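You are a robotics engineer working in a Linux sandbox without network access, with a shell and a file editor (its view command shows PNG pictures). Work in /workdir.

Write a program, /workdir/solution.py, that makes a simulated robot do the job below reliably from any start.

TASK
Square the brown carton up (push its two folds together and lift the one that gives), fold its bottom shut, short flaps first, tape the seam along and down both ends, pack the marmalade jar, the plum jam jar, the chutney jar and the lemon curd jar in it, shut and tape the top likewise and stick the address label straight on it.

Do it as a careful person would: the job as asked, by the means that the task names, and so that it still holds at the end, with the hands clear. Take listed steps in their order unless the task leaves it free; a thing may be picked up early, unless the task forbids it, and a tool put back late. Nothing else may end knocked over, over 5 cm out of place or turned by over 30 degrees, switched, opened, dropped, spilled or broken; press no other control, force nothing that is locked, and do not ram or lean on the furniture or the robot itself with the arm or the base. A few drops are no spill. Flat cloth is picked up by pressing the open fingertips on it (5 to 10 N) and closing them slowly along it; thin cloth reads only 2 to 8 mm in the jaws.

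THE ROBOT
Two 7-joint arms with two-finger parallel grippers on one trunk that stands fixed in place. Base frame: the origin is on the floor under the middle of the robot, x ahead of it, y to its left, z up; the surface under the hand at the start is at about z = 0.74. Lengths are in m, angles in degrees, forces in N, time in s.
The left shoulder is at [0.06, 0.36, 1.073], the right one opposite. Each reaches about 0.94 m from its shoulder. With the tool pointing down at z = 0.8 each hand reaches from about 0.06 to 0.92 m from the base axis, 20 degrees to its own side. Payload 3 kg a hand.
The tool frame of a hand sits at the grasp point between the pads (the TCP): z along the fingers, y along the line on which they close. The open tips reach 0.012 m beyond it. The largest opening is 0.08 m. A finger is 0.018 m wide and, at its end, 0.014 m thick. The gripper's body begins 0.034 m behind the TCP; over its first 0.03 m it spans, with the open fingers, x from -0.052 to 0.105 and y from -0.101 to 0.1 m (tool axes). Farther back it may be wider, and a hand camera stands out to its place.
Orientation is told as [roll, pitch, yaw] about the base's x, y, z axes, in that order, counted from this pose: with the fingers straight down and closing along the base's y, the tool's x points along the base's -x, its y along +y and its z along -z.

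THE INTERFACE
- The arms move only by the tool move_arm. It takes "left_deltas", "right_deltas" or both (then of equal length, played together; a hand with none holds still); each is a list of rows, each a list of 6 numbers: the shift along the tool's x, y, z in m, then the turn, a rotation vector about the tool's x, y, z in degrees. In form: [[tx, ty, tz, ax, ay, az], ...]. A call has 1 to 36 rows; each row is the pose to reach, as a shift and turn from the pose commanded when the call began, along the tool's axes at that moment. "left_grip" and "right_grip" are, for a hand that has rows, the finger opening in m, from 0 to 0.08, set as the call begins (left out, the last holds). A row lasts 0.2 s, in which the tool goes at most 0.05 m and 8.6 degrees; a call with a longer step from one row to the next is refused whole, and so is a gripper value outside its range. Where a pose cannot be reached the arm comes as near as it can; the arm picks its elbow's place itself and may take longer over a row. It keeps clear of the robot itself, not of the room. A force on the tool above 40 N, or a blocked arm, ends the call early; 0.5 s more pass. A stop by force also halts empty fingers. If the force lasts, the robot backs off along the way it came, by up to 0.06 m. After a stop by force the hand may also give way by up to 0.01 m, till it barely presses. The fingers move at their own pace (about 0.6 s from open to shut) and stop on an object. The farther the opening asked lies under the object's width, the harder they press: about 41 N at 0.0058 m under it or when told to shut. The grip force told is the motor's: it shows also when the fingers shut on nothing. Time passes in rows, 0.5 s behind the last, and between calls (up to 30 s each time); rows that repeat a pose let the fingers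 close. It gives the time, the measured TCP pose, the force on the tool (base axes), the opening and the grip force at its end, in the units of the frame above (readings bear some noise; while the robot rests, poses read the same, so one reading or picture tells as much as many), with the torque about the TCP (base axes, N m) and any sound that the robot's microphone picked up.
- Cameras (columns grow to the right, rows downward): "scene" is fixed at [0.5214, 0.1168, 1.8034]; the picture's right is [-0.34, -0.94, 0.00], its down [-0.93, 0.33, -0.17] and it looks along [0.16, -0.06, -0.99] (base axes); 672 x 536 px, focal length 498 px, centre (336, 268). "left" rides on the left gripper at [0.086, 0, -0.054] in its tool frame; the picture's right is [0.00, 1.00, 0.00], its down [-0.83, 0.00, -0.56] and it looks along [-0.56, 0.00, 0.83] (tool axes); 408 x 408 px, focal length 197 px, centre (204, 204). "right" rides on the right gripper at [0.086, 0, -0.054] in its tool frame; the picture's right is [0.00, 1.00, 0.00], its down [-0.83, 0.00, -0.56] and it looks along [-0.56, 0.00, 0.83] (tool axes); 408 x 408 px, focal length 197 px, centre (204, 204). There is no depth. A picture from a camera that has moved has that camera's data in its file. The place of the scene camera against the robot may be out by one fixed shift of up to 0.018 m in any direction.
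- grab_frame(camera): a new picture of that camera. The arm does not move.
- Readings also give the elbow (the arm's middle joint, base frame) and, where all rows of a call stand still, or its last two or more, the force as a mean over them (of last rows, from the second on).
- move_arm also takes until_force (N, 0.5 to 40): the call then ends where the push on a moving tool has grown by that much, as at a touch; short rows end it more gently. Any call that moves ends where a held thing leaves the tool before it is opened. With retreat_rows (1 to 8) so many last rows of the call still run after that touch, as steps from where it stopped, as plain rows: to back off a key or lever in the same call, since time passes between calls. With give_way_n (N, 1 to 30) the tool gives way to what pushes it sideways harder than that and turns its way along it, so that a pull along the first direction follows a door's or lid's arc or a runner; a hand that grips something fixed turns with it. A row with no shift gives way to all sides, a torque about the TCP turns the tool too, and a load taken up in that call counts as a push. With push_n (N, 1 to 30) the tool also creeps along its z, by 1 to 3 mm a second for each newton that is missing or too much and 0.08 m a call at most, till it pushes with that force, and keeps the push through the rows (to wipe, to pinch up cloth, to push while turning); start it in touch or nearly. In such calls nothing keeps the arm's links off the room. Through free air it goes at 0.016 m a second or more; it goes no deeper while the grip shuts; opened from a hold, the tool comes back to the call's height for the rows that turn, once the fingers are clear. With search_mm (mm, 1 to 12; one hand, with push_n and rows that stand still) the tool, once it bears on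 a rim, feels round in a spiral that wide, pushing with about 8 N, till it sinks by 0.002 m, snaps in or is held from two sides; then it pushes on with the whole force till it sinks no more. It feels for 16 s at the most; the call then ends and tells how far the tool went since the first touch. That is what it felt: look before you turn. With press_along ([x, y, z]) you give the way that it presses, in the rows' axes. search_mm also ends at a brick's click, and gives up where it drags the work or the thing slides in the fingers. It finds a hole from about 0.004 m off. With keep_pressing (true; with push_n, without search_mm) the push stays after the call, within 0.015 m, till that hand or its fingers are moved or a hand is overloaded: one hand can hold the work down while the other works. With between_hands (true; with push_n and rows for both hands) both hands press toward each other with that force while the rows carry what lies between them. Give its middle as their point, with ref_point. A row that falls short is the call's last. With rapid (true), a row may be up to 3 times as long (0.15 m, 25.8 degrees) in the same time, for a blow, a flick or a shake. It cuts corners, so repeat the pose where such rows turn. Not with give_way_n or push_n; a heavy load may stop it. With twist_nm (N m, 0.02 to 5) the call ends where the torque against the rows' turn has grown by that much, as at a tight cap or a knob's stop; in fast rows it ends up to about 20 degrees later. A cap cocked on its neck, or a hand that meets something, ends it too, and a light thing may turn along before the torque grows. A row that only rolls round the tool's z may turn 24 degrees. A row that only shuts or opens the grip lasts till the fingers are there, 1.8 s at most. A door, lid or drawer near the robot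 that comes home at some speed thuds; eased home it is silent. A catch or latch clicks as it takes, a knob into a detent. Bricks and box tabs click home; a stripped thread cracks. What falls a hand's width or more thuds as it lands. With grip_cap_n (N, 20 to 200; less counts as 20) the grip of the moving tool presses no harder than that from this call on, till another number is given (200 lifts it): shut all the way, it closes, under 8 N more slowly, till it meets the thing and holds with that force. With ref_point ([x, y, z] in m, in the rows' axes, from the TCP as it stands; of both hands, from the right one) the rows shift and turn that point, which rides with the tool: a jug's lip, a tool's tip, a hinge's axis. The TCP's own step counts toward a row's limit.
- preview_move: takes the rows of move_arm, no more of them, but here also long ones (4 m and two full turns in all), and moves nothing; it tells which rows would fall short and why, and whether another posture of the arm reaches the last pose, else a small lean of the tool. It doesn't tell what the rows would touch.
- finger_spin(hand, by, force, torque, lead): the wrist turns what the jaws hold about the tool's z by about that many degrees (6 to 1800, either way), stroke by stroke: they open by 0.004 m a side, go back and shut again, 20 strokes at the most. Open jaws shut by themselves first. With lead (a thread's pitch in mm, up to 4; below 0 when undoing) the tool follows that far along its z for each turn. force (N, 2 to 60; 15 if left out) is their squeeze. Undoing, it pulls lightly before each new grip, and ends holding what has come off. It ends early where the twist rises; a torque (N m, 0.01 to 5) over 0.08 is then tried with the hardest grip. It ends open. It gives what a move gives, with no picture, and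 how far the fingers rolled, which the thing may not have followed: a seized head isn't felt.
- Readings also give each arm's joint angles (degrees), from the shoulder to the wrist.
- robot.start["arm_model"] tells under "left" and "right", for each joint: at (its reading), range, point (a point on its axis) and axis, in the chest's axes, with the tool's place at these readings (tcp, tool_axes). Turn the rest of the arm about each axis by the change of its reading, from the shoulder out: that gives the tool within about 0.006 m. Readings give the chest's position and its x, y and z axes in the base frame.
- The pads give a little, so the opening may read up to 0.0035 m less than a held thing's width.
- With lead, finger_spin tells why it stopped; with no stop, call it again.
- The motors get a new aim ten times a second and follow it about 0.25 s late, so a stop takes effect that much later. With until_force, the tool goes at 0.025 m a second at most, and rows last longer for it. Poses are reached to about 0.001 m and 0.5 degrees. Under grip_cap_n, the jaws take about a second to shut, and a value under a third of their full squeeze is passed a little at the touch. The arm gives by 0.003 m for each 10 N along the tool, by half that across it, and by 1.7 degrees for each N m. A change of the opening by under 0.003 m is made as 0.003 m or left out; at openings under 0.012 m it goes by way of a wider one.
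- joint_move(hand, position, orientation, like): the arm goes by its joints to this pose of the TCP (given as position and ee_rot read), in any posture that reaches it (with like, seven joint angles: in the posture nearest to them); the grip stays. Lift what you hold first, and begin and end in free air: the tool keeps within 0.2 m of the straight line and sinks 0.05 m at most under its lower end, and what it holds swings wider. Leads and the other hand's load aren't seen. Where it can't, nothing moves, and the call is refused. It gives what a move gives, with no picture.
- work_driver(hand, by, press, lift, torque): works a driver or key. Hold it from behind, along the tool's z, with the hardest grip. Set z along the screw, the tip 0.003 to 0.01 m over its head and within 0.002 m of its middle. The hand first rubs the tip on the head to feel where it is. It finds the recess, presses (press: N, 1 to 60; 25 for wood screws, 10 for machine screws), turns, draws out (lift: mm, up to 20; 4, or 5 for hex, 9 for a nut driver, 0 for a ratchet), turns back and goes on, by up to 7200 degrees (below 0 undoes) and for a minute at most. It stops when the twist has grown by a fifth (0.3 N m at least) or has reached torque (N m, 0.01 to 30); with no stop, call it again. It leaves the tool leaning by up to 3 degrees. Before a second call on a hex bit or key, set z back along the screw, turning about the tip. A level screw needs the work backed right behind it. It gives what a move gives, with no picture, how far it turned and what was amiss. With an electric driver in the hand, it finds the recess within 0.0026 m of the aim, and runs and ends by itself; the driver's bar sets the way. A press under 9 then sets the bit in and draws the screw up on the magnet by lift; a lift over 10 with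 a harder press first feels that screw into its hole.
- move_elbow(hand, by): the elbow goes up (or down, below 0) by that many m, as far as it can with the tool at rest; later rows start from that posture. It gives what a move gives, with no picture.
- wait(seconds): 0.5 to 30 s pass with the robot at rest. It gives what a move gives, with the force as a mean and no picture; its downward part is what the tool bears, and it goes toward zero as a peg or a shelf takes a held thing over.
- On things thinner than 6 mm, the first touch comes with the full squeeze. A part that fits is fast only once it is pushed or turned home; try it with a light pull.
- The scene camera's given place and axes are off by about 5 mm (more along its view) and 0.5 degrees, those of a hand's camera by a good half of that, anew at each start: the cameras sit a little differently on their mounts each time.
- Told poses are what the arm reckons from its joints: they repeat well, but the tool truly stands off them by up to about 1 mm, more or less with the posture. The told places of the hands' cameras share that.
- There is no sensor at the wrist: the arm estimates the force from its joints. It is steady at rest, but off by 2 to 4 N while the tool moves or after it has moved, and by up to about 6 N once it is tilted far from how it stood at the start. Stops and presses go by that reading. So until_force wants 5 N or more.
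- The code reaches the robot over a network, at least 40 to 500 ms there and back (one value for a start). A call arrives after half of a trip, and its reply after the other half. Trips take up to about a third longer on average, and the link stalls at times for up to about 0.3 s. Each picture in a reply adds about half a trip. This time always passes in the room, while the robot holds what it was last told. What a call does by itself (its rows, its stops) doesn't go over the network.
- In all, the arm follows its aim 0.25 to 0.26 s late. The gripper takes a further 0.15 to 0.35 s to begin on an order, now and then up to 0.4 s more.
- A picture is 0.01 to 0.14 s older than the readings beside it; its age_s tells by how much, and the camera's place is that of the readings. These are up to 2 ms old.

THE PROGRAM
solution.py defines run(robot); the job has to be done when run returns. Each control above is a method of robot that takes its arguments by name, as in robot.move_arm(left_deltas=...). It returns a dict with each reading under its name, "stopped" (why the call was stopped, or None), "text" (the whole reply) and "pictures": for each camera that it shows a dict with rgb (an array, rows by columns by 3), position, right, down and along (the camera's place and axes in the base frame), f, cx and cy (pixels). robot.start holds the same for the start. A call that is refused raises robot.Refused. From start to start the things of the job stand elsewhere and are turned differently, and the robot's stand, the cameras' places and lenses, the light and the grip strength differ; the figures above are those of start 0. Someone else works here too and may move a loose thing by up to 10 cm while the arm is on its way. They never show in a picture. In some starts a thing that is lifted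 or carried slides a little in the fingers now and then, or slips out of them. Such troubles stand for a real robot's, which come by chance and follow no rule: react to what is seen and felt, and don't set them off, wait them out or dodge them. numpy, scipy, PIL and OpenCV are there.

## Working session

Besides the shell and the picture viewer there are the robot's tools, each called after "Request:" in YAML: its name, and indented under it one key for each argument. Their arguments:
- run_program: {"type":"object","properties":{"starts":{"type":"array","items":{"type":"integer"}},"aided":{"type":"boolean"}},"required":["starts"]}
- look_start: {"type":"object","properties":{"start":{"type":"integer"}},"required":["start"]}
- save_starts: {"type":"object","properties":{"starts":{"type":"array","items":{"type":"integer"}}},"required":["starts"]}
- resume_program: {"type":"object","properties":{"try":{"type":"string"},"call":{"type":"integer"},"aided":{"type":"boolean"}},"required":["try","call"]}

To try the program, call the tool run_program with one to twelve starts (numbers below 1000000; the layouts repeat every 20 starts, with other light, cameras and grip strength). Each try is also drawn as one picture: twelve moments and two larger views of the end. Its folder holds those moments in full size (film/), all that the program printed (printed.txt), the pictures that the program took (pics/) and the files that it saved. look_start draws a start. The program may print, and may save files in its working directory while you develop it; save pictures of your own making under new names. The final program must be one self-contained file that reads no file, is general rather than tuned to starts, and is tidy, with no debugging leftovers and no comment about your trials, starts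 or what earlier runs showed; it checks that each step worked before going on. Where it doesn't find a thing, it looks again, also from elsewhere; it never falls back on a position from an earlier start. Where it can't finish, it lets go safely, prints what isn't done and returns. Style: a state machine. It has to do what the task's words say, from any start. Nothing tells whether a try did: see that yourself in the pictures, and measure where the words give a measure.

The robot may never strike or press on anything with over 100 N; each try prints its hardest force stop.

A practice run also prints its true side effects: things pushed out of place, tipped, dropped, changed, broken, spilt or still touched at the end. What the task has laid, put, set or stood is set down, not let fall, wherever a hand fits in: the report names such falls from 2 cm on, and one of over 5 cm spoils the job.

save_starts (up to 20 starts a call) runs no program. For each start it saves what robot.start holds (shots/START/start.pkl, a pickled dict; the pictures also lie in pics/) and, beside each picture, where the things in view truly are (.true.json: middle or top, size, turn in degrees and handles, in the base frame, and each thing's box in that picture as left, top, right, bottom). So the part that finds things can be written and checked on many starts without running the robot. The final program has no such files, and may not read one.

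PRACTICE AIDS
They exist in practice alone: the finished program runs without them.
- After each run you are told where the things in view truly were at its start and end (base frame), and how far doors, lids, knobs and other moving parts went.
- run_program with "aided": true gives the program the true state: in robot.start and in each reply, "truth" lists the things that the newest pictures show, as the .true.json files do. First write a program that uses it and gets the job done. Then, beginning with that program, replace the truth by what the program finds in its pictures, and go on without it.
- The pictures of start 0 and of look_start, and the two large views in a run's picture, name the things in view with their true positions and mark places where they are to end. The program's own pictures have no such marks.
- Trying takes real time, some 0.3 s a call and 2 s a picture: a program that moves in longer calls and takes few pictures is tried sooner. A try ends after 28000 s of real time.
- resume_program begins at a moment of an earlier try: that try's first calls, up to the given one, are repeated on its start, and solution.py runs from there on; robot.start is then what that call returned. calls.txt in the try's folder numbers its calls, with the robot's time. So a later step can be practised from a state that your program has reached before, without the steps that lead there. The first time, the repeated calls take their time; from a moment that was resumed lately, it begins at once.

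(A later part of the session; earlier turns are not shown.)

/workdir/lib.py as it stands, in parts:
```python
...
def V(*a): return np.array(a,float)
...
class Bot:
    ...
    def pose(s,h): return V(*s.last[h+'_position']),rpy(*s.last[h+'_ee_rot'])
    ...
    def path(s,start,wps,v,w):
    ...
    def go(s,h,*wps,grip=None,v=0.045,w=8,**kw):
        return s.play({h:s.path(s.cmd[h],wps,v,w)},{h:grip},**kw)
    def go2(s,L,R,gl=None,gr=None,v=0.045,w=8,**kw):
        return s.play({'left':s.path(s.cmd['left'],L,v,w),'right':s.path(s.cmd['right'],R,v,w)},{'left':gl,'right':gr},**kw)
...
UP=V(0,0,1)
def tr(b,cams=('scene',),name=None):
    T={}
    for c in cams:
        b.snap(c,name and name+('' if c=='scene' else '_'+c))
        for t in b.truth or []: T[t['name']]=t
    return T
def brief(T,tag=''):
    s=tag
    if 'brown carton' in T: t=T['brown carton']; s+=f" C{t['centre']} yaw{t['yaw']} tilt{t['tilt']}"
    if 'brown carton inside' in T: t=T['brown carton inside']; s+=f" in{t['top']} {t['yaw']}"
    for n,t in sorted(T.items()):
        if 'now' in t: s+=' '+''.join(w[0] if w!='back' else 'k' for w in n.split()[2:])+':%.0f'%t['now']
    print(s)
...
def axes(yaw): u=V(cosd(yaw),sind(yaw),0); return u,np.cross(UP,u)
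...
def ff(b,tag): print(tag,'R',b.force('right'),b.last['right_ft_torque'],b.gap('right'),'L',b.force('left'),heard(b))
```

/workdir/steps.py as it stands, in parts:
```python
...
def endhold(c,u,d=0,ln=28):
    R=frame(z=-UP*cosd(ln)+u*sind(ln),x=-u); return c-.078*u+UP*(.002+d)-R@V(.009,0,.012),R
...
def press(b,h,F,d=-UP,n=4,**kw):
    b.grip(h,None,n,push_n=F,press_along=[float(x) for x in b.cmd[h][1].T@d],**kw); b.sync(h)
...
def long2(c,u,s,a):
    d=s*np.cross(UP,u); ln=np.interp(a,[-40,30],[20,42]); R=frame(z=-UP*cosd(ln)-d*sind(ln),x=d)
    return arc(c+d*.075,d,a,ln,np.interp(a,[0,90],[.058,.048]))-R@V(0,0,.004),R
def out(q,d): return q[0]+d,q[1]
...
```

```bash
cd /workdir; cat steps.py; cat solution.py; ls runs/046_start5 runs/046_start5/film
```

```text
from lib import *
def lean(u,t): return frame(z=-UP*cosd(t)+u*sind(t),x=u)
def square(b,o,yaw0,W,yaw1,top=120):
    u,w=axes(yaw0); A0=o-.105*u; M0=o+.075*u
    def L(s,z): R=lean(u,5); return A0+s*u+UP*z-R@V(.009,0,.012),R
    def Rr(s,z): R=lean(u,4); return A0+s*u+UP*z-R@V(-.009,0,.005),R
    b.go2([L(-.007,.15),L(-.007,.02)],[Rr(.367,.15),Rr(.367,.03)],0,0)
    b.go2([L(-.007,.002)],[Rr(.367,.009)],v=0.01)
    b.go2([L(.005,.002),L(.005,.006),L(.009,.006)],[Rr(.355,.009),Rr(.355,.028),Rr(.351,.028)],v=0.004)
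    def both(a,rho,k,f,lift):
        u,w=axes(yaw0+(yaw1-yaw0)*f); M=M0+(W-M0)*f
        ab=.21*(u*cosd(rho)-UP*sind(rho)); bc=.15*(u*cosd(a-rho)+UP*sind(a-rho))
        A=M-u*((ab+bc)@u)/2+UP*(.0045+lift-ab[2]); C=A+ab+bc; d=unit(C-A)
        Rl,Rq=lean(u,max(5,a-rho-27)),lean(u,max(4,math.degrees(math.asin(d[2]))))
        return (A+d*(k/2-.002*min(1,a/60))-UP*.001-Rl@V(.009,0,.012),Rl),(C-d*(k/2-.003*min(1,a/60))-Rq@V(-.009,0,.005),Rq)
    def seq(P): b.go2([p[0] for p in P],[p[1] for p in P],v=.02,w=6)
    rho=lambda a:np.interp(a,[8,25,60,76,120,140],[1,2,4,8,28,40])
    seq([both(a,rho(a),np.interp(a,[8,20,40,80],[.018,.012,.008,.004]),np.interp(a,[50,top],[0,1]),0) for a in [10,12,14,16,18,20,23,26,29,32]+list(range(36,top+1,4))])
    brief(tr(b),'top')
    seq([both(a,np.interp(a,[55,76,120,140],[1,6,28,40]),0,1,0) for a in range(top-4,54,-4)])
    u,w=axes(yaw1); pl,Rl=b.cmd['left']; pr,Rq=b.cmd['right']
    b.go2([(pl-.02*u+.02*UP,Rl),(pl-.05*u+.25*UP,rpy(0,0,yaw1+90))],[(pr+.02*u+.02*UP,Rq),(pr+.08*u+.15*UP,lean(u,0)),([.45,-.6,1.1],rpy())])
def tipup(b,o,yaw,th,dest,az=20):
    u,w=axes(yaw); h=0.15*sind(th)+0.005
    c=o+u*(0.15*cosd(th)-.105+.055); M=o+u*.075*cosd(th)
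    def RP(t):
        d=w*cosd(az)+u*sind(az); return frame(z=d*sind(t)-UP*cosd(t),x=np.cross(UP,d))
    R0=RP(62); P=c-0.110*w+UP*(h+0.020); d=unit(R0[:,2]*V(1,1,0))
    b.go('left',(P-0.07*d+0.1*UP,RP(30)),(P-0.07*d+0.01*UP,R0),grip=0.08)
    b.go('left',(P,R0),v=0.02); b.grip('left',0,5); ft(b,'left','pinch'); brief(tr(b,name='pinch'),'pinch')
    def tip(a):
        e=np.interp(a,[0,60,90],[20,25,5]); lw,lz=-0.177-.06*cosd(e),h+.06*sind(e); f=min(a/70,1)
        return c+(dest-M)*f+w*(0.127-(.127+h/2)*f+lw*cosd(a)+lz*sind(a))+UP*(-lw*sind(a)+lz*cosd(a)+0.006*(1-a/90)),rot(u,-(a+np.interp(a,[0,60,90],[0,0,-25])))@R0
    for a0,a1 in((0,45),(45,70),(70,90)):
        b.go('left',*[tip(a) for a in np.linspace(a0,a1,8)[1:]]); ft(b,'left',a1); brief(tr(b,name='t%d'%a1),'t%d'%a1)
    b.grip('left',0.04,4); b.go('left',(b.cmd['left'][0]-0.12*b.cmd['left'][1][:,2],None))
def standpose(T,k='bottom'):
    f=V(*T['brown carton front %s flap'%k]['pivot']); g=V(*T['brown carton back %s flap'%k]['pivot'])
    a=unit(V(*T['brown carton front %s flap'%k]['axis'])*V(1,1,0)); c=(f+g)/2
    if a[1]>0: a=-a
    return c,a,np.cross(UP,a)
def shortpose(c,u,s,phi,r=.04,ln=20,off=0):
    """s=-1 left end, +1 right end; inner open finger pushes the flap"""
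    inw=-s*u; R=frame(z=-UP*cosd(ln)+inw*sind(ln),y=-u)
    tip=c-UP*.004+s*u*.103+r*(inw*sind(phi)+UP*cosd(phi))+(.009+off)*(-inw*cosd(phi)+UP*sind(phi))
    return tip-R@V(0,s*.047,.005),R
def longpose(c,u,s,psi,r=.045,ln=40,off=0,du=0):
    """s=-1 front flap, +1 back flap; closed fingers, camera outward"""
    w=np.cross(UP,u); inw=-s*w; R=frame(z=-UP*cosd(ln)+inw*sind(ln),x=-inw)
    tip=c+du*u+s*w*.074+r*(inw*sind(psi)+UP*cosd(psi))+(.011+off)*(-inw*cosd(psi)+UP*sind(psi))
    return tip-R@V(0,0,.004),R
def above(q,d): return q[0]+UP*d,q[1]
GRIP=V(-.055,-.0165,0); RG=Rot.from_euler('y',-27,degrees=True).as_matrix()@rpy()
def gtool(r,t,phi): G=gunR(t,phi); return r+G@(GRIP-ROLLER),G@RG
def holdpose(p,az,t):
    d=V(cosd(az),sind(az),0); R=frame(z=d*sind(t)-UP*cosd(t),x=-d); return p-R@V(.009,0,.012),R
def boxpose(T,z=.917):
    t=T['brown carton']; u,w=axes(t['yaw']); c=V(*t['centre'])+.0755*w; c[2]=z; return c,u,w
def roller(T,c,u):
    t=T.get('red tape gun')
    if not t: return None
    w=np.cross(UP,u); g=V(*t['centre'])-c; d=V(*t['handles'][0])-V(*t['centre'])
    phi=math.degrees(math.atan2(d[2],d@u))+10; r=g+gunR(u,phi)@ROLLER
    return 'roller u%.3f z%.3f phi%.1f lat%.1f w%.3f'%(r@u,r[2],phi,math.degrees(math.asin(d@w/.0954)),g@w)
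def endhold(c,u,d=0,ln=28):
    R=frame(z=-UP*cosd(ln)+u*sind(ln),x=-u); return c-.078*u+UP*(.002+d)-R@V(.009,0,.012),R
def halftape(b,c,u):
    def P(a,z,f): return gtool(c+a*u+UP*z,u,f)
    b.go('right',P(.1,.06,55),P(0,.05,55),P(0,.026,55))
    b.go('right',P(0,0,55),v=.004,until_force=5); ff(b,'touch')
    z=b.pose('right')[0][2]-P(0,0,55)[0][2]-.002; print('z',z)
    b.go('right',P(0,z,55),P(.096,z,55),v=.008); ff(b,'top')
    b.go('right',P(.105,.028,50),P(.132,.02,25),P(.132,-.001,12),v=.01,w=5); ff(b,'corner')
    b.go('right',P(.10,-.001,12),v=.004,until_force=5); ff(b,'wall')
    a=(b.pose('right')[0]-P(0,0,12)[0])@u-.002; print('a',a,roller(tr(b),c,u))
    b.go('right',P(a,-.001,12),P(a,-.052,12),v=.006); ff(b,'leg')
    b.go('right',P(.14,-.052,12),P(.22,-.02,35),P(.28,.05,55),v=.025,w=6); ff(b,'off')
def spin(b,c,by,F=12):
    a0,a1=-90-by/2,-90+by/2; turns=max(1,round(abs(by)/45))
    def S(f,z):
        R=rpy(0,0,a0+(a1-a0)*f); k=.022*min(1,1.5*turns*f,1.5*turns*(1-f))
        return c+UP*(.014+z)+k*V(cosd(360*turns*f),sind(360*turns*f),0),R
    b.go('left',(c+UP*.08,rpy(0,0,-90)),S(0,.04),S(0,.002),grip=.08)
    b.grip('left',None,4,push_n=F); b.sync('left')
    z=b.pose('left')[0][2]-c[2]-.014
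    b.play({'left':[S(f,z) for f in np.linspace(0,1,9*turns+1)[1:]]},push_n=F); b.sync('left')
    b.go('left',S(1,.05))
def putgun(b,g,yaw):
    G=rot(UP,yaw); p=g+G@GRIP
    b.go('right',(p+UP*.25,G@rpy()),(p+UP*.04,G@RG))
    b.go('right',(p-UP*.01,G@RG),v=.005,until_force=5); ff(b,'gun down'); print(b.pose('right')[0]-p)
    b.grip('right',.06,4); b.go('right',(p+G@RG@V(0,0,-.08),G@RG),(p+UP*.25,G@rpy()))
def tumble(b,c,u,dest,yaw1,gap=.05,sq=.004):
    w=np.cross(UP,u); yaw0=math.degrees(math.atan2(u[1],u[0])); m0=c-UP*.0885
    def H(s,f,off,lift=0):
        a=-90*f; Q=rot(UP,(yaw1-yaw0)*f)@rot(u,a); n=-s*u
        R=rot(u,45)@frame(z=n-UP,x=n+UP); p=s*u*(.1083+off)-.04*w+UP*(.0885-.04)-R@V(.009,0,.012)
        m=m0+(dest-m0)*f; m[2]=.74+.0885*cosd(a)+.0765*abs(sind(a))+lift
        return m+Q@p,Q@R
    def two(*ks,**kw): b.go2([H(-1,*k) for k in ks],[H(1,*k) for k in ks],**kw)
    b.go2([above(H(-1,0,.03),.1),H(-1,0,.015)],[above(H(1,0,.03),.1),H(1,0,.015)],gap,gap); b.show('near',q=1)
    two((0,-sq),v=.005); b.show('squeeze')
    two((0,-sq,.015),*[(f,-sq,.015) for f in np.linspace(0,1,16)[1:]],(1,-sq,.001),v=.02); b.show('turned',q=1); brief(tr(b,name='turned'))
    two((1,.02),v=.01); two((1,.04,.12))
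def flippose(c,u,s,a,z,off,t0=44,t1=-27):
    """a = turn of the box, z = height of the contact"""
    n=-s*u; t=np.interp(a,[0,90,180],[t0,0,t1]); R=frame(z=n*cosd(t)-UP*sind(t),x=-UP)
    R=rot(u,-a)@R; p=V(c[0],c[1],z)+s*u*(.1083+off+.012*cosd(t)+.009*abs(sind(t)))
    return p,R
def press(b,h,F,d=-UP,n=4,**kw):
    b.grip(h,None,n,push_n=F,press_along=[float(x) for x in b.cmd[h][1].T@d],**kw); b.sync(h)
def flip(b,c,u,dest=None,yaw1=None,sq=.003,gap=.06):
    yaw0=math.degrees(math.atan2(u[1],u[0])); dest=c if dest is None else dest; yaw1=yaw0 if yaw1 is None else yaw1
    def H(s,a,z,off): f=a/180; return flippose(c+(dest-c)*f,axes(yaw0+(yaw1-yaw0)*f)[0],s,a,z,off)
    def two(*ks,**kw): b.go2([H(-1,*k) for k in ks],[H(1,*k) for k in ks],**kw)
    mid=lambda s:(c+s*u*.22+UP*.12,rpy(0,0,yaw0+90+s*70))
    b.go2([mid(-1),H(-1,0,.95,.04),H(-1,0,.847,.015)],[mid(1),H(1,0,.95,.04),H(1,0,.847,.015)],gap,gap); b.show('near',q=1)
    two((0,.847,-sq),v=.005); b.show('squeeze')
    two((0,.9,-sq),*[(a,.93,-sq) for a in range(15,91,15)],v=.02); b.show('90')
    two(*[(a,.93,-sq) for a in range(105,181,15)],(180,.84,-sq),v=.02); b.show('180',q=1); brief(tr(b,name='turned'))
    two((180,.812,-sq),v=.006); b.show('down'); two((180,.812,.015),v=.01); two((180,.83,.03),(180,.98,.06))
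QH=[10.7,-3.6,4.8,123.7,0.3,59.9,15.4]
def tumble(b,c,u,dest,yaw1,sq=.004):
    yaw0=math.degrees(math.atan2(u[1],u[0]))
    def H(s,a,off,lift=0):
        f=a/90; u,w=axes(yaw0+(yaw1-yaw0)*f); Q=rot(u,-a)
        m=c+(dest-c)*f; m[2]=.74+.0885*cosd(a)+.0765*sind(a)+lift
        return m+Q@(s*u*(.1203+off)-.057*w+UP*.069),rot(u,70-a)@frame(z=-s*u,x=UP)
    def two(*ks,**kw): b.go2([H(-1,*k) for k in ks],[H(1,*k) for k in ks],**kw)
    mid=lambda s:(c+s*u*.22+UP*.12,rpy(0,0,yaw0+90))
    b.go2([mid(-1),H(-1,0,.05,.06),H(-1,0,.015)],[mid(1),H(1,0,.05,.06),H(1,0,.015)],0,0); b.show('near',q=1)
    two((0,-sq),v=.005); b.show('squeeze')
    two((0,-sq,.01),*[(a,-sq,.01) for a in range(10,91,10)],v=.02); b.show('turned',q=1); brief(tr(b,('left',),name='turned'))
    two((90,-sq,0),(90,.015),v=.005); two((90,.04,.12))
def tipup2(b,M,yaw,dest,far=.054,h=.155,up=-.05,az=20):
    u,w=axes(yaw); c=M+u*up
    def RP(t):
        d=w*cosd(az)+u*sind(az); return frame(z=d*sind(t)-UP*cosd(t),x=np.cross(UP,d))
    R0=RP(62); P=c-0.110*w+UP*(h+0.012); d=unit(R0[:,2]*V(1,1,0))
    b.go('left',(P-0.07*d+0.1*UP,RP(30)),(P-0.07*d+0.01*UP,R0),grip=0.08)
    b.go('left',(P,R0),v=0.02); b.grip('left',0,5); ft(b,'left','pinch'); brief(tr(b,name='pinch'),'pinch')
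    def tip(a):
        e=np.interp(a,[0,60,90],[12,20,3]); lw,lz=-far-.05-.06*cosd(e),h+.06*sind(e); f=min(a/70,1)
        return c+(dest-M)*f+w*(far-(far+h/2)*f+lw*cosd(a)+lz*sind(a))+UP*(-lw*sind(a)+lz*cosd(a)+0.006*(1-a/90)),rot(u,-(a+np.interp(a,[0,60,90],[0,0,-27])))@R0
    for a0,a1 in((0,45),(45,90)):
        b.go('left',*[tip(a) for a in np.linspace(a0,a1,8)[1:]]); ft(b,'left',a1); brief(tr(b,name='t%d'%a1),'t%d'%a1)
    b.grip('left',0.04,4); b.go('left',(b.cmd['left'][0]-0.12*b.cmd['left'][1][:,2],None))
def spreadpose(c,d,half,a,ln=22,r=.06):
    R=frame(z=-UP*cosd(ln)-d*sind(ln),x=d)
    tip=c+d*half+r*(d*sind(a)+UP*cosd(a))+.012*(-d*cosd(a)+UP*sind(a))
    return tip-R@V(0,0,.004),R
def spread(b,c,d,half,top=135,ln=22):
    P=lambda s,a:spreadpose(c,s*d,half,a,ln)
    A=[-7]+list(range(5,top+1,10))
    b.go2([above(P(-1,-7),.06)],[above(P(1,-7),.06)],0,0); b.show('over',q=1)
    b.go2([P(-1,a) for a in A],[P(1,a) for a in A],v=.015); b.show('spread',q=1)
    b.go2([P(-1,100),above(P(-1,80),.1)],[P(1,100),above(P(1,80),.1)],v=.025)
def jar(b,p,q,yaw):
    R=rpy(0,0,yaw); P=lambda a,z:(V(a[0],a[1],z),R)
    b.go('left',P(p,.93),P(p,.83),grip=.066); b.go('left',P(p,.793),v=.02); b.grip('left',0,4); g=b.gap('left')
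    b.go('left',P(p,.85),P(p,.96),v=.03); f=b.force('left')
    b.go('left',P(q,.96),P(q,.86)); b.go('left',P(q,.812),v=.015); print('jar',g,b.gap('left'),f,b.force('left'))
    b.grip('left',.056,3); b.go('left',P(q,.96))
def arc(hinge,d,a,face,r,k=.011):
    """centre of the fingertip that holds a flap at a degrees inward; d outward; face = outward lean of the finger's face"""
    e=lambda a:UP*cosd(a)-d*sind(a); n=lambda a:d*cosd(a)+UP*sind(a)
    if a<-face: return hinge+.076*e(a)-(.076-r)*e(-face)+k*n(-face)
    return hinge+r*e(a)+k*n(a)
def short2(c,u,s,a):
    ln=np.interp(a,[-40,30],[13,20]); R=frame(z=-UP*cosd(ln)-s*u*sind(ln),y=-u)
    return arc(c-UP*.004+s*u*.104,s*u,a,ln-11,np.interp(a,[0,90],[.058,.042]),.009)-R@V(0,s*.047,.005),R
def long2(c,u,s,a):
    d=s*np.cross(UP,u); ln=np.interp(a,[-40,30],[20,42]); R=frame(z=-UP*cosd(ln)-d*sind(ln),x=d)
    return arc(c+d*.075,d,a,ln,np.interp(a,[0,90],[.058,.048]))-R@V(0,0,.004),R
def out(q,d): return q[0]+d,q[1]
def along(b,h,d): return [float(x) for x in b.cmd[h][1].T@d]
def handover(b,c,u):
    w=np.cross(UP,u); Lq=long2(c,u,-1,85); Rq=out(long2(c,u,1,90),u*.065); E=endhold(c,u,.008)
    b.go2([out(Lq,-u*.05),out(E,-w*.022)],[Rq],v=.012,w=7)
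    b.go('left',E,E,grip=.05,v=.008); b.go('left',endhold(c,u,.001),v=.004)
    press(b,'left',18,keep_pressing=True)
    b.go('right',above(Rq,.03),out(Rq,UP*.12+u*.12),(V(.55,-.5,1.06),rpy(0,0,60)),(V(.52,-.53,1.06),rpy()))
def getgun(b,g,yaw):
    G=rot(UP,yaw); p=g+G@GRIP
    b.go('right',(p+UP*.1,G@rpy()),(p,G@rpy()),grip=.06); b.grip('right',0,5)
    b.go('right',(p+UP*.12,None),v=.02); b.go('right',(p+UP*.3,None))
def halftape2(b,c,u):
    def P(a,z,f): return gtool(c+a*u+UP*z,u,f)
    def stroke(poses,d,F):
        b.play({'right':[b.cmd['right']]*5+b.path(b.cmd['right'],poses,.008,5)},push_n=F,press_along=along(b,'right',d)); b.sync('right')
    b.go('right',P(.1,.07,55),P(0.003,.05,55),P(0.003,.022,55))
    stroke([P(.096,.022,55)],-UP,7); ff(b,'top'); print(b.pose('right')[0]-P(.096,0,55)[0])
    b.go('right',P(.105,.03,50),P(.132,.02,25),P(.132,-.001,12),P(.127,-.001,12),v=.012,w=6)
    stroke([P(.127,-.052,12)],-u,7); ff(b,'leg'); print((b.pose('right')[0]-P(0,0,12)[0])@u)
    b.go('right',P(.14,-.052,12),P(.22,-.02,35),P(.28,.06,55),v=.025,w=6); ff(b,'off')
def getlabel(b,e,yaw,t=50):
    d=V(cosd(yaw),sind(yaw),0); R=frame(z=d*sind(t)-UP*cosd(t),x=np.cross(UP,d)); z=R[:,2]
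    p=e+d*.017+UP*.001-.012*z
    b.go('left',(p-.06*z+UP*.1,frame(z=d*.4-UP,x=np.cross(UP,d))),(p-.05*z,R),grip=.04); b.go('left',(p,R),v=.012); tr(b,('left',),'l0')
    b.grip('left',0,4); ft(b,'left','pinch'); tr(b,('left',),'l1')
    b.go('left',(p-.03*z+UP*.02,R),v=.008); ft(b,'left','peel'); tr(b,('left',),'l2')
    b.go('left',(p-.08*z+UP*.12,R),v=.02); ft(b,'left','up'); print(tr(b,('left','scene'),'l3').get('address label'))
import sys
sys.path.insert(0,'/workdir')
from steps import *
def run(robot):
    b=Bot(robot); c=V(.4675,-.2245,.843); u,w=axes(-122)
    handover(b,c,u); ff(b,'hold'); brief(tr(b,name='hold'))
    getgun(b,V(.541,-.527,.769),3); halftape2(b,c,u)
    spin(b,c,205,14); T=tr(b); brief(T)
    c,u,w=boxpose(T,.843); c=c-.151*w*(np.linalg.norm((c-V(.467,-.225,0))[:2])>.06); u=u*np.sign(-u[1]); print(c,u)
    if u[1]>-.8: return
    b.go('left',endhold(c,u,.06),endhold(c,u,.01),grip=.05); b.go('left',endhold(c,u,.001),v=.004); press(b,'left',18,keep_pressing=True)
    halftape2(b,c,u)
    b.go('left',above(b.cmd['left'],.1),(V(.45,0.05,1.06),rpy(0,0,-60)))
    putgun(b,V(.54,-.528,.769),3); brief(tr(b,('scene',),'put'))
    getlabel(b,V(.644,.118,.815)-.057*V(cosd(3),sind(3),0),3)
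runs/046_start5:
calls.txt
film
film.png
hold.json
hold.png
pics
printed.txt
solution.py

runs/046_start5/film:
00_381s.png
01_404s.png
02_404s.png
03_413s.png
04_413s.png
05_428s.png
06_428s.png
07_452s.png
08_452s.png
09_472s.png
10_472s.png
11_491s.png
```

View /workdir/runs/046_start5/film.png

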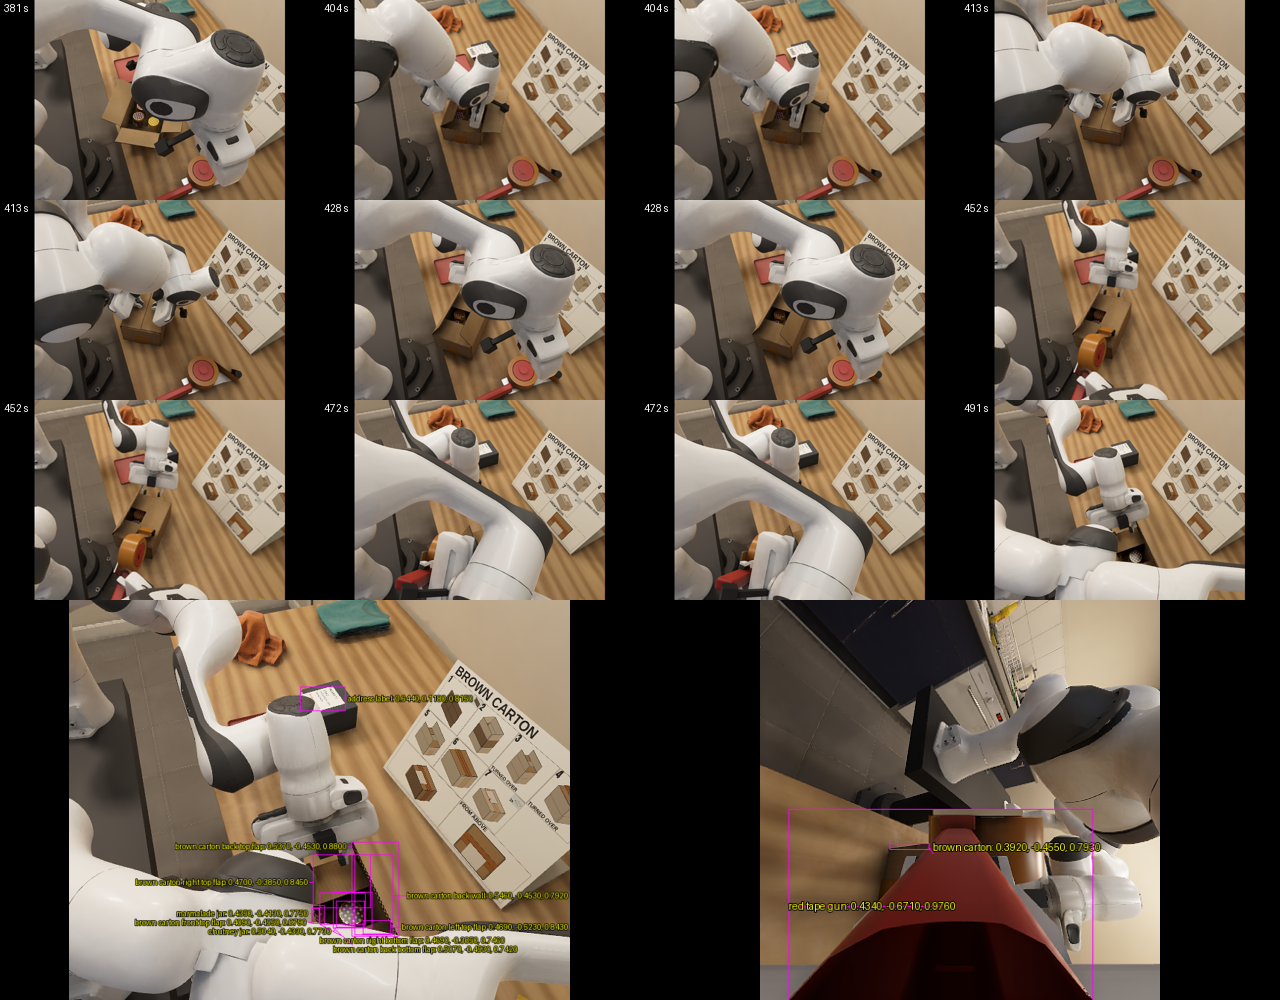

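```bash
cd /workdir; head -c 2500 runs/046_start5/printed.txt; tail -n 40 runs/046_start5/calls.txt | cut -c1-200 | head -20
```

```text
  off left 0.0153 0.9
hold R [-0.1  0.1 -0.1] [-0.02, 0.19, -0.13] 0.0 L [-4.7  0.5 18.2] 
 C[0.38, -0.215, 0.792] yaw49.0 tilt90 in[0.438, -0.266, 0.748] 49.0 kbf:90 ktf:35 kw:91 fbf:90 ftf:29 lbf:90 ltf:86 rbf:90 rtf:86 rw:89
top R [-0.6 -1.1  4.8] [0.66, -0.8, -0.23] 0.0221 L [-2.2  1.3 17.1] 
[-0.00079159  0.00016565  0.01051224]
leg R [-4.1 -2.9  4.3] [1.21, -1.31, -0.26] 0.029 L [-3.3  1.2 18.5] 
0.12896199907623862
off R [-2.9 -2.3 -4.8] [-0.11, -0.23, -0.54] 0.0221 L [-3.8  2.3 18.4] 
  off left 0.088 1.6
  off left 0.1027 0.4
 C[0.397, -0.444, 0.792] yaw88.0 tilt90 in[0.473, -0.447, 0.748] 88.0 kbf:90 ktf:28 kw:91 fbf:90 ftf:29 rbf:90 rtf:86 rw:89
[ 0.47245401 -0.44663491  0.843     ] [-0.0348995  -0.99939083 -0.        ]
STOP stopped in row 16 (left hand): the force on the tool passed its limit 
  off left 0.0268 3.8
  off left 0.027 2.6
top R [-5.   0.1 -2.3] [-0.14, 0.47, 0.04] 0.0221 L [-3.9  5.4 17.7] 
[-0.0018179   0.00077728  0.00811224]
  SHORT right row 12 (row 12: the arm is stretched; short by 0.009 m and 2.0 degrees)
  off right 0.0789 17.3
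Traceback (most recent call last):
  File "solution.py", line 12, in run
    halftape2(b,c,u)
    ~~~~~~~~~^^^^^^^
  File "/workdir/steps.py", line 193, in halftape2
    b.go('right',P(.105,.03,50),P(.132,.02,25),P(.132,-.001,12),P(.127,-.001,12),v=.012,w=6)
    ~~~~^^^^^^^^^^^^^^^^^^^^^^^^^^^^^^^^^^^^^^^^^^^^^^^^^^^^^^^^^^^^^^^^^^^^^^^^^^^^^^^^^^^^
  File "/workdir/lib.py", line 65, in go
    return s.play({h:s.path(s.cmd[h],wps,v,w)},{h:grip},**kw)
           ~~~~~~^^^^^^^^^^^^^^^^^^^^^^^^^^^^^^^^^^^^^^^^^^^^
  File "/workdir/lib.py", line 62, in play
    raise RuntimeError('short')
RuntimeError: short
220 398.5 s move_arm
221 398.6 s grab_frame
222 401.0 s move_arm
223 401.2 s grab_frame
224 403.8 s move_arm
225 403.9 s grab_frame
226 405.7 s move_arm
227 407.2 s move_arm
228 407.3 s grab_frame
229 410.6 s move_arm
230 410.6 s grab_frame
231 412.9 s move_arm
232 412.9 s grab_frame
233 418.6 s move_arm
234 419.9 s move_arm
235 420.9 s move_arm
236 422.3 s move_arm
237 427.9 s move_arm
238 428.0 s grab_frame
239 430.4 s move_arm
```

```bash
cd /workdir; cat > solution.py <<'E'
import sys
sys.path.insert(0,'/workdir')
from steps import *
def run(robot):
    b=Bot(robot); c=V(.4675,-.2245,.843); u,w=axes(-122)
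    def st(t): ff(b,t); print('   L',np.round(np.array([u,w,UP])@(b.pose('left')[0]-c),4),'R',np.round(np.array([u,w,UP])@(b.pose('right')[0]-c),4)); brief(tr(b,('left','scene'),t))
    Lq=long2(c,u,-1,85); Rq=out(long2(c,u,1,90),u*.065); E=endhold(c,u,.008)
    st('a')
    b.go2([out(Lq,-u*.05)],[Rq],v=.012,w=7); st('b')
    b.go('left',out(E,-w*.022),v=.012,w=7); st('c')
    b.go('left',E,E,grip=.05,v=.008); st('d')
    b.go('left',endhold(c,u,.001),v=.004); st('e')
    press(b,'left',18,keep_pressing=True); st('f')
E
```

```text
(no output)
```

Request:
resume_program:
  try: "runs/045_start5"
  call: 232
  aided: true

```text
start 5: the program ran to its end; ended at 426 s after 17 calls; force stops 0; side effects: parcel right is still touched; parcel back top is still touched; parcel right top is still touched; picture: runs/047_start5/film.png
truly, at the start (base frame, m): brown carton middle [0.498, -0.186, 0.742], turned -77.0 degrees; marmalade jar middle [0.458, 0.146, 0.771], turned -103.0 degrees; brown carton inside top [0.454, -0.196, 0.818], turned -77.0 degrees; plum jam jar middle [0.456, 0.064, 0.771], turned -94.0 degrees; chutney jar middle [0.54, 0.145, 0.771], turned -85.0 degrees; lemon curd jar middle [0.538, 0.063, 0.771], turned -76.0 degrees; address label middle [0.644, 0.118, 0.815], turned -87.0 degrees; brown carton back top flap middle [0.617, -0.312, 0.751], turned to 0.0 degrees (shut 90.0, open 0.0); carton leaflet middle [0.861, -0.288, 0.873], turned -82.0 degrees; brown carton right top flap middle [0.62, -0.343, 0.744], turned to -0.0 degrees (shut 90.0, open 0.0); brown carton back wall middle [0.531, -0.332, 0.751], turned to 178.0 degrees (shut 90.0, open 0.0); label feeder middle [0.67, 0.12, 0.777], turned -87.0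 degrees; brown carton front top flap middle [0.584, -0.166, 0.742], turned to 0.0 degrees (shut 90.0, open 0.0); brown carton right wall middle [0.538, -0.362, 0.744], turned to 2.0 degrees (shut 90.0, open 0.0); brown carton left top flap middle [0.574, -0.138, 0.748], turned to 0.0 degrees (shut 90.0, open 0.0); brown carton left wall middle [0.491, -0.156, 0.748], turned to 2.0 degrees (shut 90.0, open 0.0)
truly, at the end (base frame, m): brown carton middle [0.383, -0.213, 0.792], turned 50.0 degrees; marmalade jar middle [0.437, -0.212, 0.774], turned -117.0 degrees; plum jam jar middle [0.405, -0.256, 0.773], turned -99.0 degrees; address label middle [0.644, 0.118, 0.815], turned -87.0 degrees; brown carton back top flap middle [0.472, -0.286, 0.843], turned to 90.3 degrees (shut 90.0, open 0.0); brown carton right top flap middle [0.487, -0.21, 0.839], turned to 90.0 degrees (shut 90.0, open 0.0); brown carton right wall middle [0.511, -0.181, 0.792], turned to 89.2 degrees (shut 90.0, open 0.0); brown carton left top flap middle [0.398, -0.314, 0.839], turned to 90.0 degrees (shut 90.0, open 0.0); brown carton back wall middle [0.502, -0.311, 0.792], turned to 90.8 degrees (shut 90.0, open 0.0); brown carton front top flap middle [0.399, -0.226, 0.875], turned to 32.4 degrees (shut 90.0, open 0.0); brown carton right bottom flap middle [0.487, -0.21, 0.745], turned to 89.7 degrees (shut 90.0, open 0.0); brown carton back bottom flap middle [0.472, -0.286, 0.742], turned to 90.0 degrees (shut 90.0, open 0.0); brown carton left wall middle [0.373, -0.344, 0.792], turned to 89.2 degrees (shut 90.0, open 0.0); brown carton front bottom flap middle [0.412, -0.238, 0.742], turned to 90.0 degrees (shut 90.0, open 0.0); red tape gun middle [0.541, -0.527, 0.769], turned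 3.0 degrees; label feeder middle [0.67, 0.12, 0.777], turned -87.0 degrees
truly, parts that move: brown carton back top flap turns from 90 (shut) to 0 (open) degrees: 0 at the start, 0 to 90.3 on the way, 90.3 at the end; brown carton right top flap turns from 90 (shut) to 0 (open) degrees: -0 at the start, -0 to 90 on the way, 90 at the end; brown carton back wall turns from 90 (shut) to 0 (open) degrees: 178 at the start, 90.8 to 178 on the way, 90.8 at the end; brown carton front top flap turns from 90 (shut) to 0 (open) degrees: 0 at the start, 0 to 90.3 on the way, 32.4 at the end; brown carton right wall turns from 90 (shut) to 0 (open) degrees: 2 at the start, 2 to 89.2 on the way, 89.2 at the end; brown carton left top flap turns from 90 (shut) to 0 (open) degrees: 0 at the start, 0 to 90 on the way, 90 at the end; brown carton left wall turns from 90 (shut) to 0 (open) degrees: 2 at the start, 2 to 89.2 on the way, 89.2 at the end; brown carton front bottom flap turns from 90 (shut) to 0 (open) degrees: 90.1 at the start, 90 to 90.1 on the way, 90 at the end
a R [ 1.1 -5.1 14.5] [0.05, -0.37, -0.05] 0.0 L [-4.1  2.3  6.6] 
   L [-0.0005 -0.03    0.0162] R [-0.0006  0.0329  0.0161]
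 C[0.402, -0.184, 0.792] yaw58.0 tilt90 ktf:90 kw:91 ftf:90 ltf:90 lw:89
b R [ 6.3 12.9 21.5] [0.04, -0.23, 0.04] 0.0 L [-2.8 -3.8  2.8] 
   L [-0.0494 -0.0286  0.0177] R [0.0585 0.0284 0.0163]
 C[0.383, -0.212, 0.792] yaw50.0 tilt90 ktf:90 kw:91 fbf:90 ftf:89 ltf:90 lw:89 rtf:90 rw:89
c R [ 3.7  8.9 22.5] [0.24, -0.22, 0.05] 0.0 L [-1.1 -1.8 -1.1] 
   L [-0.0766 -0.0217  0.0224] R [0.0604 0.0285 0.0161]
 C[0.383, -0.213, 0.792] yaw50.0 tilt90 ktf:90 kw:91 fbf:90 ftf:32 ltf:90 lw:89 rbf:90 rtf:90 rw:89
d R [ 3.9  8.9 22.4] [0.23, -0.21, 0.05] 0.0 L [-2.1 -1.  -0.4] 
   L [-0.0764  0.0011  0.0222] R [0.0605 0.0285 0.0161]
 C[0.383, -0.213, 0.792] yaw50.0 tilt90 ktf:90 kw:91 fbf:90 ftf:32 ltf:90 lw:89 rbf:90 rtf:90 rw:89
e R [ 3.5  8.6 22.3] [0.24, -0.22, 0.04] 0.0 L [ 0.2 -0.9 -0.5] 
   L [-0.076   0.0007  0.0149] R [0.0605 0.0285 0.0161]
 C[0.383, -0.213, 0.792] yaw50.0 tilt90 ktf:90 kw:91 fbf:90 ftf:32 ltf:90 lw:89 rbf:90 rtf:90 rw:89
f R [ 4.4  8.7 21.6] [0.23, -0.23, 0.05] 0.0 L [-4.3  1.1 15.7] 
   L [-0.0768  0.0014  0.0044] R [0.0605 0.0285 0.0162]
 C[0.383, -0.213, 0.792] yaw50.0 tilt90 ktf:90 kw:91 fbf:90 ftf:32 ltf:90 lw:89 rbf:90 rtf:90 rw:89
```

```bash
cd /workdir; cat runs/045_start5/solution.py; cat runs/045_start5/printed.txt; tail -n 22 runs/045_start5/calls.txt; cat runs/044_start5/solution.py; grep jar runs/044_start5/printed.txt | head
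```

```text
import sys
sys.path.insert(0,'/workdir')
from steps import *
def run(robot):
    b=Bot(robot); c=V(.4685,-.2235,.843); u,w=axes(-122.7); yaw=-32.7
    S=lambda s,a:short2(c,u,s,a); Lg=lambda s,a:long2(c,u,s,a)
    def look(tag): b.show(tag); brief(tr(b,('scene',),tag))
    b.go2([out(S(-1,-70),-u*.015+UP*.12),out(S(-1,-70),-u*.015)],[out(S(1,-70),u*.015+UP*.12),out(S(1,-70),u*.015)],.08,.08)
    A=range(-70,121,10)
    b.go2([S(-1,a) for a in A],[S(1,a) for a in A],v=.02); look('short')
    b.go2([S(-1,70),above(S(-1,50),.07)],[S(1,70),above(S(1,50),.07)],v=.025); look('rest')
    Rh=frame(z=-UP*cosd(6)-w*sind(6),x=w); H=lambda z:(c+w*.046+UP*(z-.843),Rh)
    b.go2([(c-.16*w-.08*u+UP*.16,rpy(0,0,yaw)),out(Lg(-1,-70),-w*.015+UP*.1),out(Lg(-1,-70),-w*.015)],[(c+.16*u+UP*.17,rpy(0,0,yaw+90)),(c+.06*w+.05*u+UP*.14,rpy(0,0,yaw+170)),H(.92)],0,.08)
    b.go('right',H(.826),v=.015); look('hold')
    b.go('left',*[Lg(-1,a) for a in range(-70,1,10)],v=.02); look('L0')
    b.go('left',*[Lg(-1,a) for a in range(10,41,10)],Lg(-1,45),v=.02); look('L45')
    b.go('right',H(.93),v=.025); b.go('right',out(Lg(1,-70),w*.015+UP*.08),out(Lg(1,-70),w*.015),grip=0); look('left')
    b.go('right',*[Lg(1,a) for a in range(-70,41,10)],v=.02); look('R40')
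    A=range(50,93,7)
    b.go2([Lg(-1,a) for a in A],[Lg(1,a) for a in A],v=.015); look('92')
    b.go2([Lg(-1,50),above(Lg(-1,30),.07)],[Lg(1,50),above(Lg(1,30),.07)],v=.025); look('end')
short l 388.6 [0.526, -0.134, 0.817] F [-1.7, -3.1, 3.5] g 0.08
short r 388.6 [0.412, -0.315, 0.817] F [-2.2, 1.6, 10.9] g 0.08
 C[0.402, -0.184, 0.792] yaw57.0 tilt90 in[0.467, -0.226, 0.748] 57.0 kbf:90 kw:93 fbf:90 lbf:90 ltf:118 lw:87 rbf:90 rtf:117 rw:87
rest l 390.7 [0.532, -0.124, 0.936] F [-0.9, -1.2, -0.2] g 0.0798
rest r 390.7 [0.405, -0.323, 0.935] F [-1.4, 0.0, 0.3] g 0.08
 C[0.402, -0.184, 0.792] yaw57.0 tilt90 in[0.467, -0.226, 0.748] 57.0 ktf:-69 kw:93 ftf:-69 lbf:90 ltf:52 lw:87 rbf:90 rtf:51 rw:87
hold l 398.5 [0.328, -0.134, 0.853] F [0.3, -1.2, -0.5] g 0.0
hold r 398.5 [0.508, -0.25, 0.827] F [-0.9, -0.8, 6.4] g 0.08
 C[0.403, -0.185, 0.792] yaw58.0 tilt90 in[0.468, -0.226, 0.748] 58.0 kbf:90 ktf:-73 kw:93 fbf:90 ftf:-69 lbf:90 ltf:118 rbf:90 rtf:115
L0 l 401.0 [0.393, -0.177, 0.905] F [-2.7, -0.2, -0.9] g 0.0
L0 r 401.0 [0.508, -0.249, 0.827] F [0.4, 0.2, 4.8] g 0.08
 C[0.403, -0.185, 0.792] yaw57.0 tilt90 in[0.468, -0.226, 0.748] 57.0 kbf:90 ktf:-73 kw:93 fbf:90 ftf:3 lbf:90 ltf:119 rbf:90 rtf:116
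L45 l 403.8 [0.428, -0.198, 0.892] F [-3.2, 0.3, -0.4] g 0.0
L45 r 403.8 [0.508, -0.249, 0.827] F [0.5, 0.1, 4.4] g 0.08
 C[0.403, -0.185, 0.792] yaw57.0 tilt90 in[0.468, -0.226, 0.748] 57.0 kbf:90 ktf:-73 kw:93 fbf:90 ftf:44 lbf:90 ltf:119 rbf:90 rtf:116
left l 407.2 [0.427, -0.198, 0.892] F [-2.4, -0.7, 0.8] g 0.0
left r 407.2 [0.61, -0.315, 0.851] F [-2.6, -0.3, 0.6] g 0.0
 C[0.403, -0.185, 0.792] yaw57.0 tilt90 in[0.468, -0.226, 0.748] 57.0 ktf:-69 kw:93 fbf:90 ftf:44 lbf:90 ltf:89 lw:87 rtf:84 rw:87
R40 l 410.6 [0.427, -0.198, 0.892] F [-2.8, -0.1, -1.5] g 0.0
R40 r 410.6 [0.513, -0.252, 0.894] F [-0.5, -3.5, 2.2] g 0.0
 C[0.402, -0.184, 0.792] yaw58.0 tilt90 in[0.467, -0.225, 0.748] 58.0 kbf:90 ktf:40 kw:91 fbf:90 ftf:45 ltf:87 lw:89 rtf:87 rw:89
92 l 412.9 [0.442, -0.208, 0.859] F [-4.0, 2.0, 6.4] g 0.0
92 r 412.9 [0.496, -0.241, 0.859] F [1.1, -4.9, 14.6] g 0.0
 C[0.402, -0.184, 0.792] yaw58.0 tilt90 in[0.467, -0.225, 0.748] 58.0 kbf:90 ktf:90 kw:91 fbf:90 ftf:90 ltf:90 lw:89 rtf:90 rw:89
end l 415.0 [0.419, -0.192, 0.969] F [-1.4, -0.9, -1.9] g 0.0
end r 415.0 [0.519, -0.256, 0.968] F [-1.9, -0.9, -0.5] g 0.0
 C[0.402, -0.184, 0.792] yaw58.0 tilt90 in[0.467, -0.225, 0.748] 58.0 kbf:90 ktf:24 kw:91 fbf:90 ftf:24 ltf:85 lw:89 rtf:85 rw:89
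213 381.3 s grab_frame
214 384.0 s move_arm
215 388.6 s move_arm
216 388.7 s grab_frame
217 390.7 s move_arm
218 390.8 s grab_frame
219 396.5 s move_arm
220 398.5 s move_arm
221 398.6 s grab_frame
222 401.0 s move_arm
223 401.2 s grab_frame
224 403.8 s move_arm
225 403.9 s grab_frame
226 405.7 s move_arm
227 407.2 s move_arm
228 407.3 s grab_frame
229 410.6 s move_arm
230 410.6 s grab_frame
231 412.9 s move_arm
232 412.9 s grab_frame
233 415.0 s move_arm
234 415.1 s grab_frame
import sys
sys.path.insert(0,'/workdir')
from steps import *
def run(robot):
    b=Bot(robot); c=V(.469,-.2245,.843); u,w=axes(-121)
    b.go2([(c-.17*u+UP*.2,rpy(0,0,-60))],[(c+.17*u+UP*.2,rpy(0,0,60))])
    spread(b,c-UP*.004,u,.104,ln=15); T=tr(b,name='short'); brief(T)
    b.go('right',(V(.5,-.55,1.1),rpy()))
    c,u,w=standpose(tr(b,('left','scene')),'top'); print(c,u); yaw=math.degrees(math.atan2(w[1],w[0]))
    for p,(i,j) in zip([(.456,.064),(.538,.063),(.458,.146),(.54,.145)],[(1,-1),(1,1),(-1,-1),(-1,1)]):
        jar(b,p,c+.033*i*u+.033*j*w,yaw); brief(tr(b,('left',),'j%d%d'%(i,j)))
jar 0.0458 0.0455 [-0.6  0.3 -3.3] [-1.2 -1.3 -1.3]
jar 0.046 0.046 [-0.5  0.2 -3.1] [-1.3 -0.5 -1.3]
jar 0.046 0.0458 [-0.5  0.5 -2.4] [-1.7 -1.1 -0.9]
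jar 0.0458 0.0458 [-1.2 -0.1 -2.3] [-0.9 -0.5 -1.5]
```

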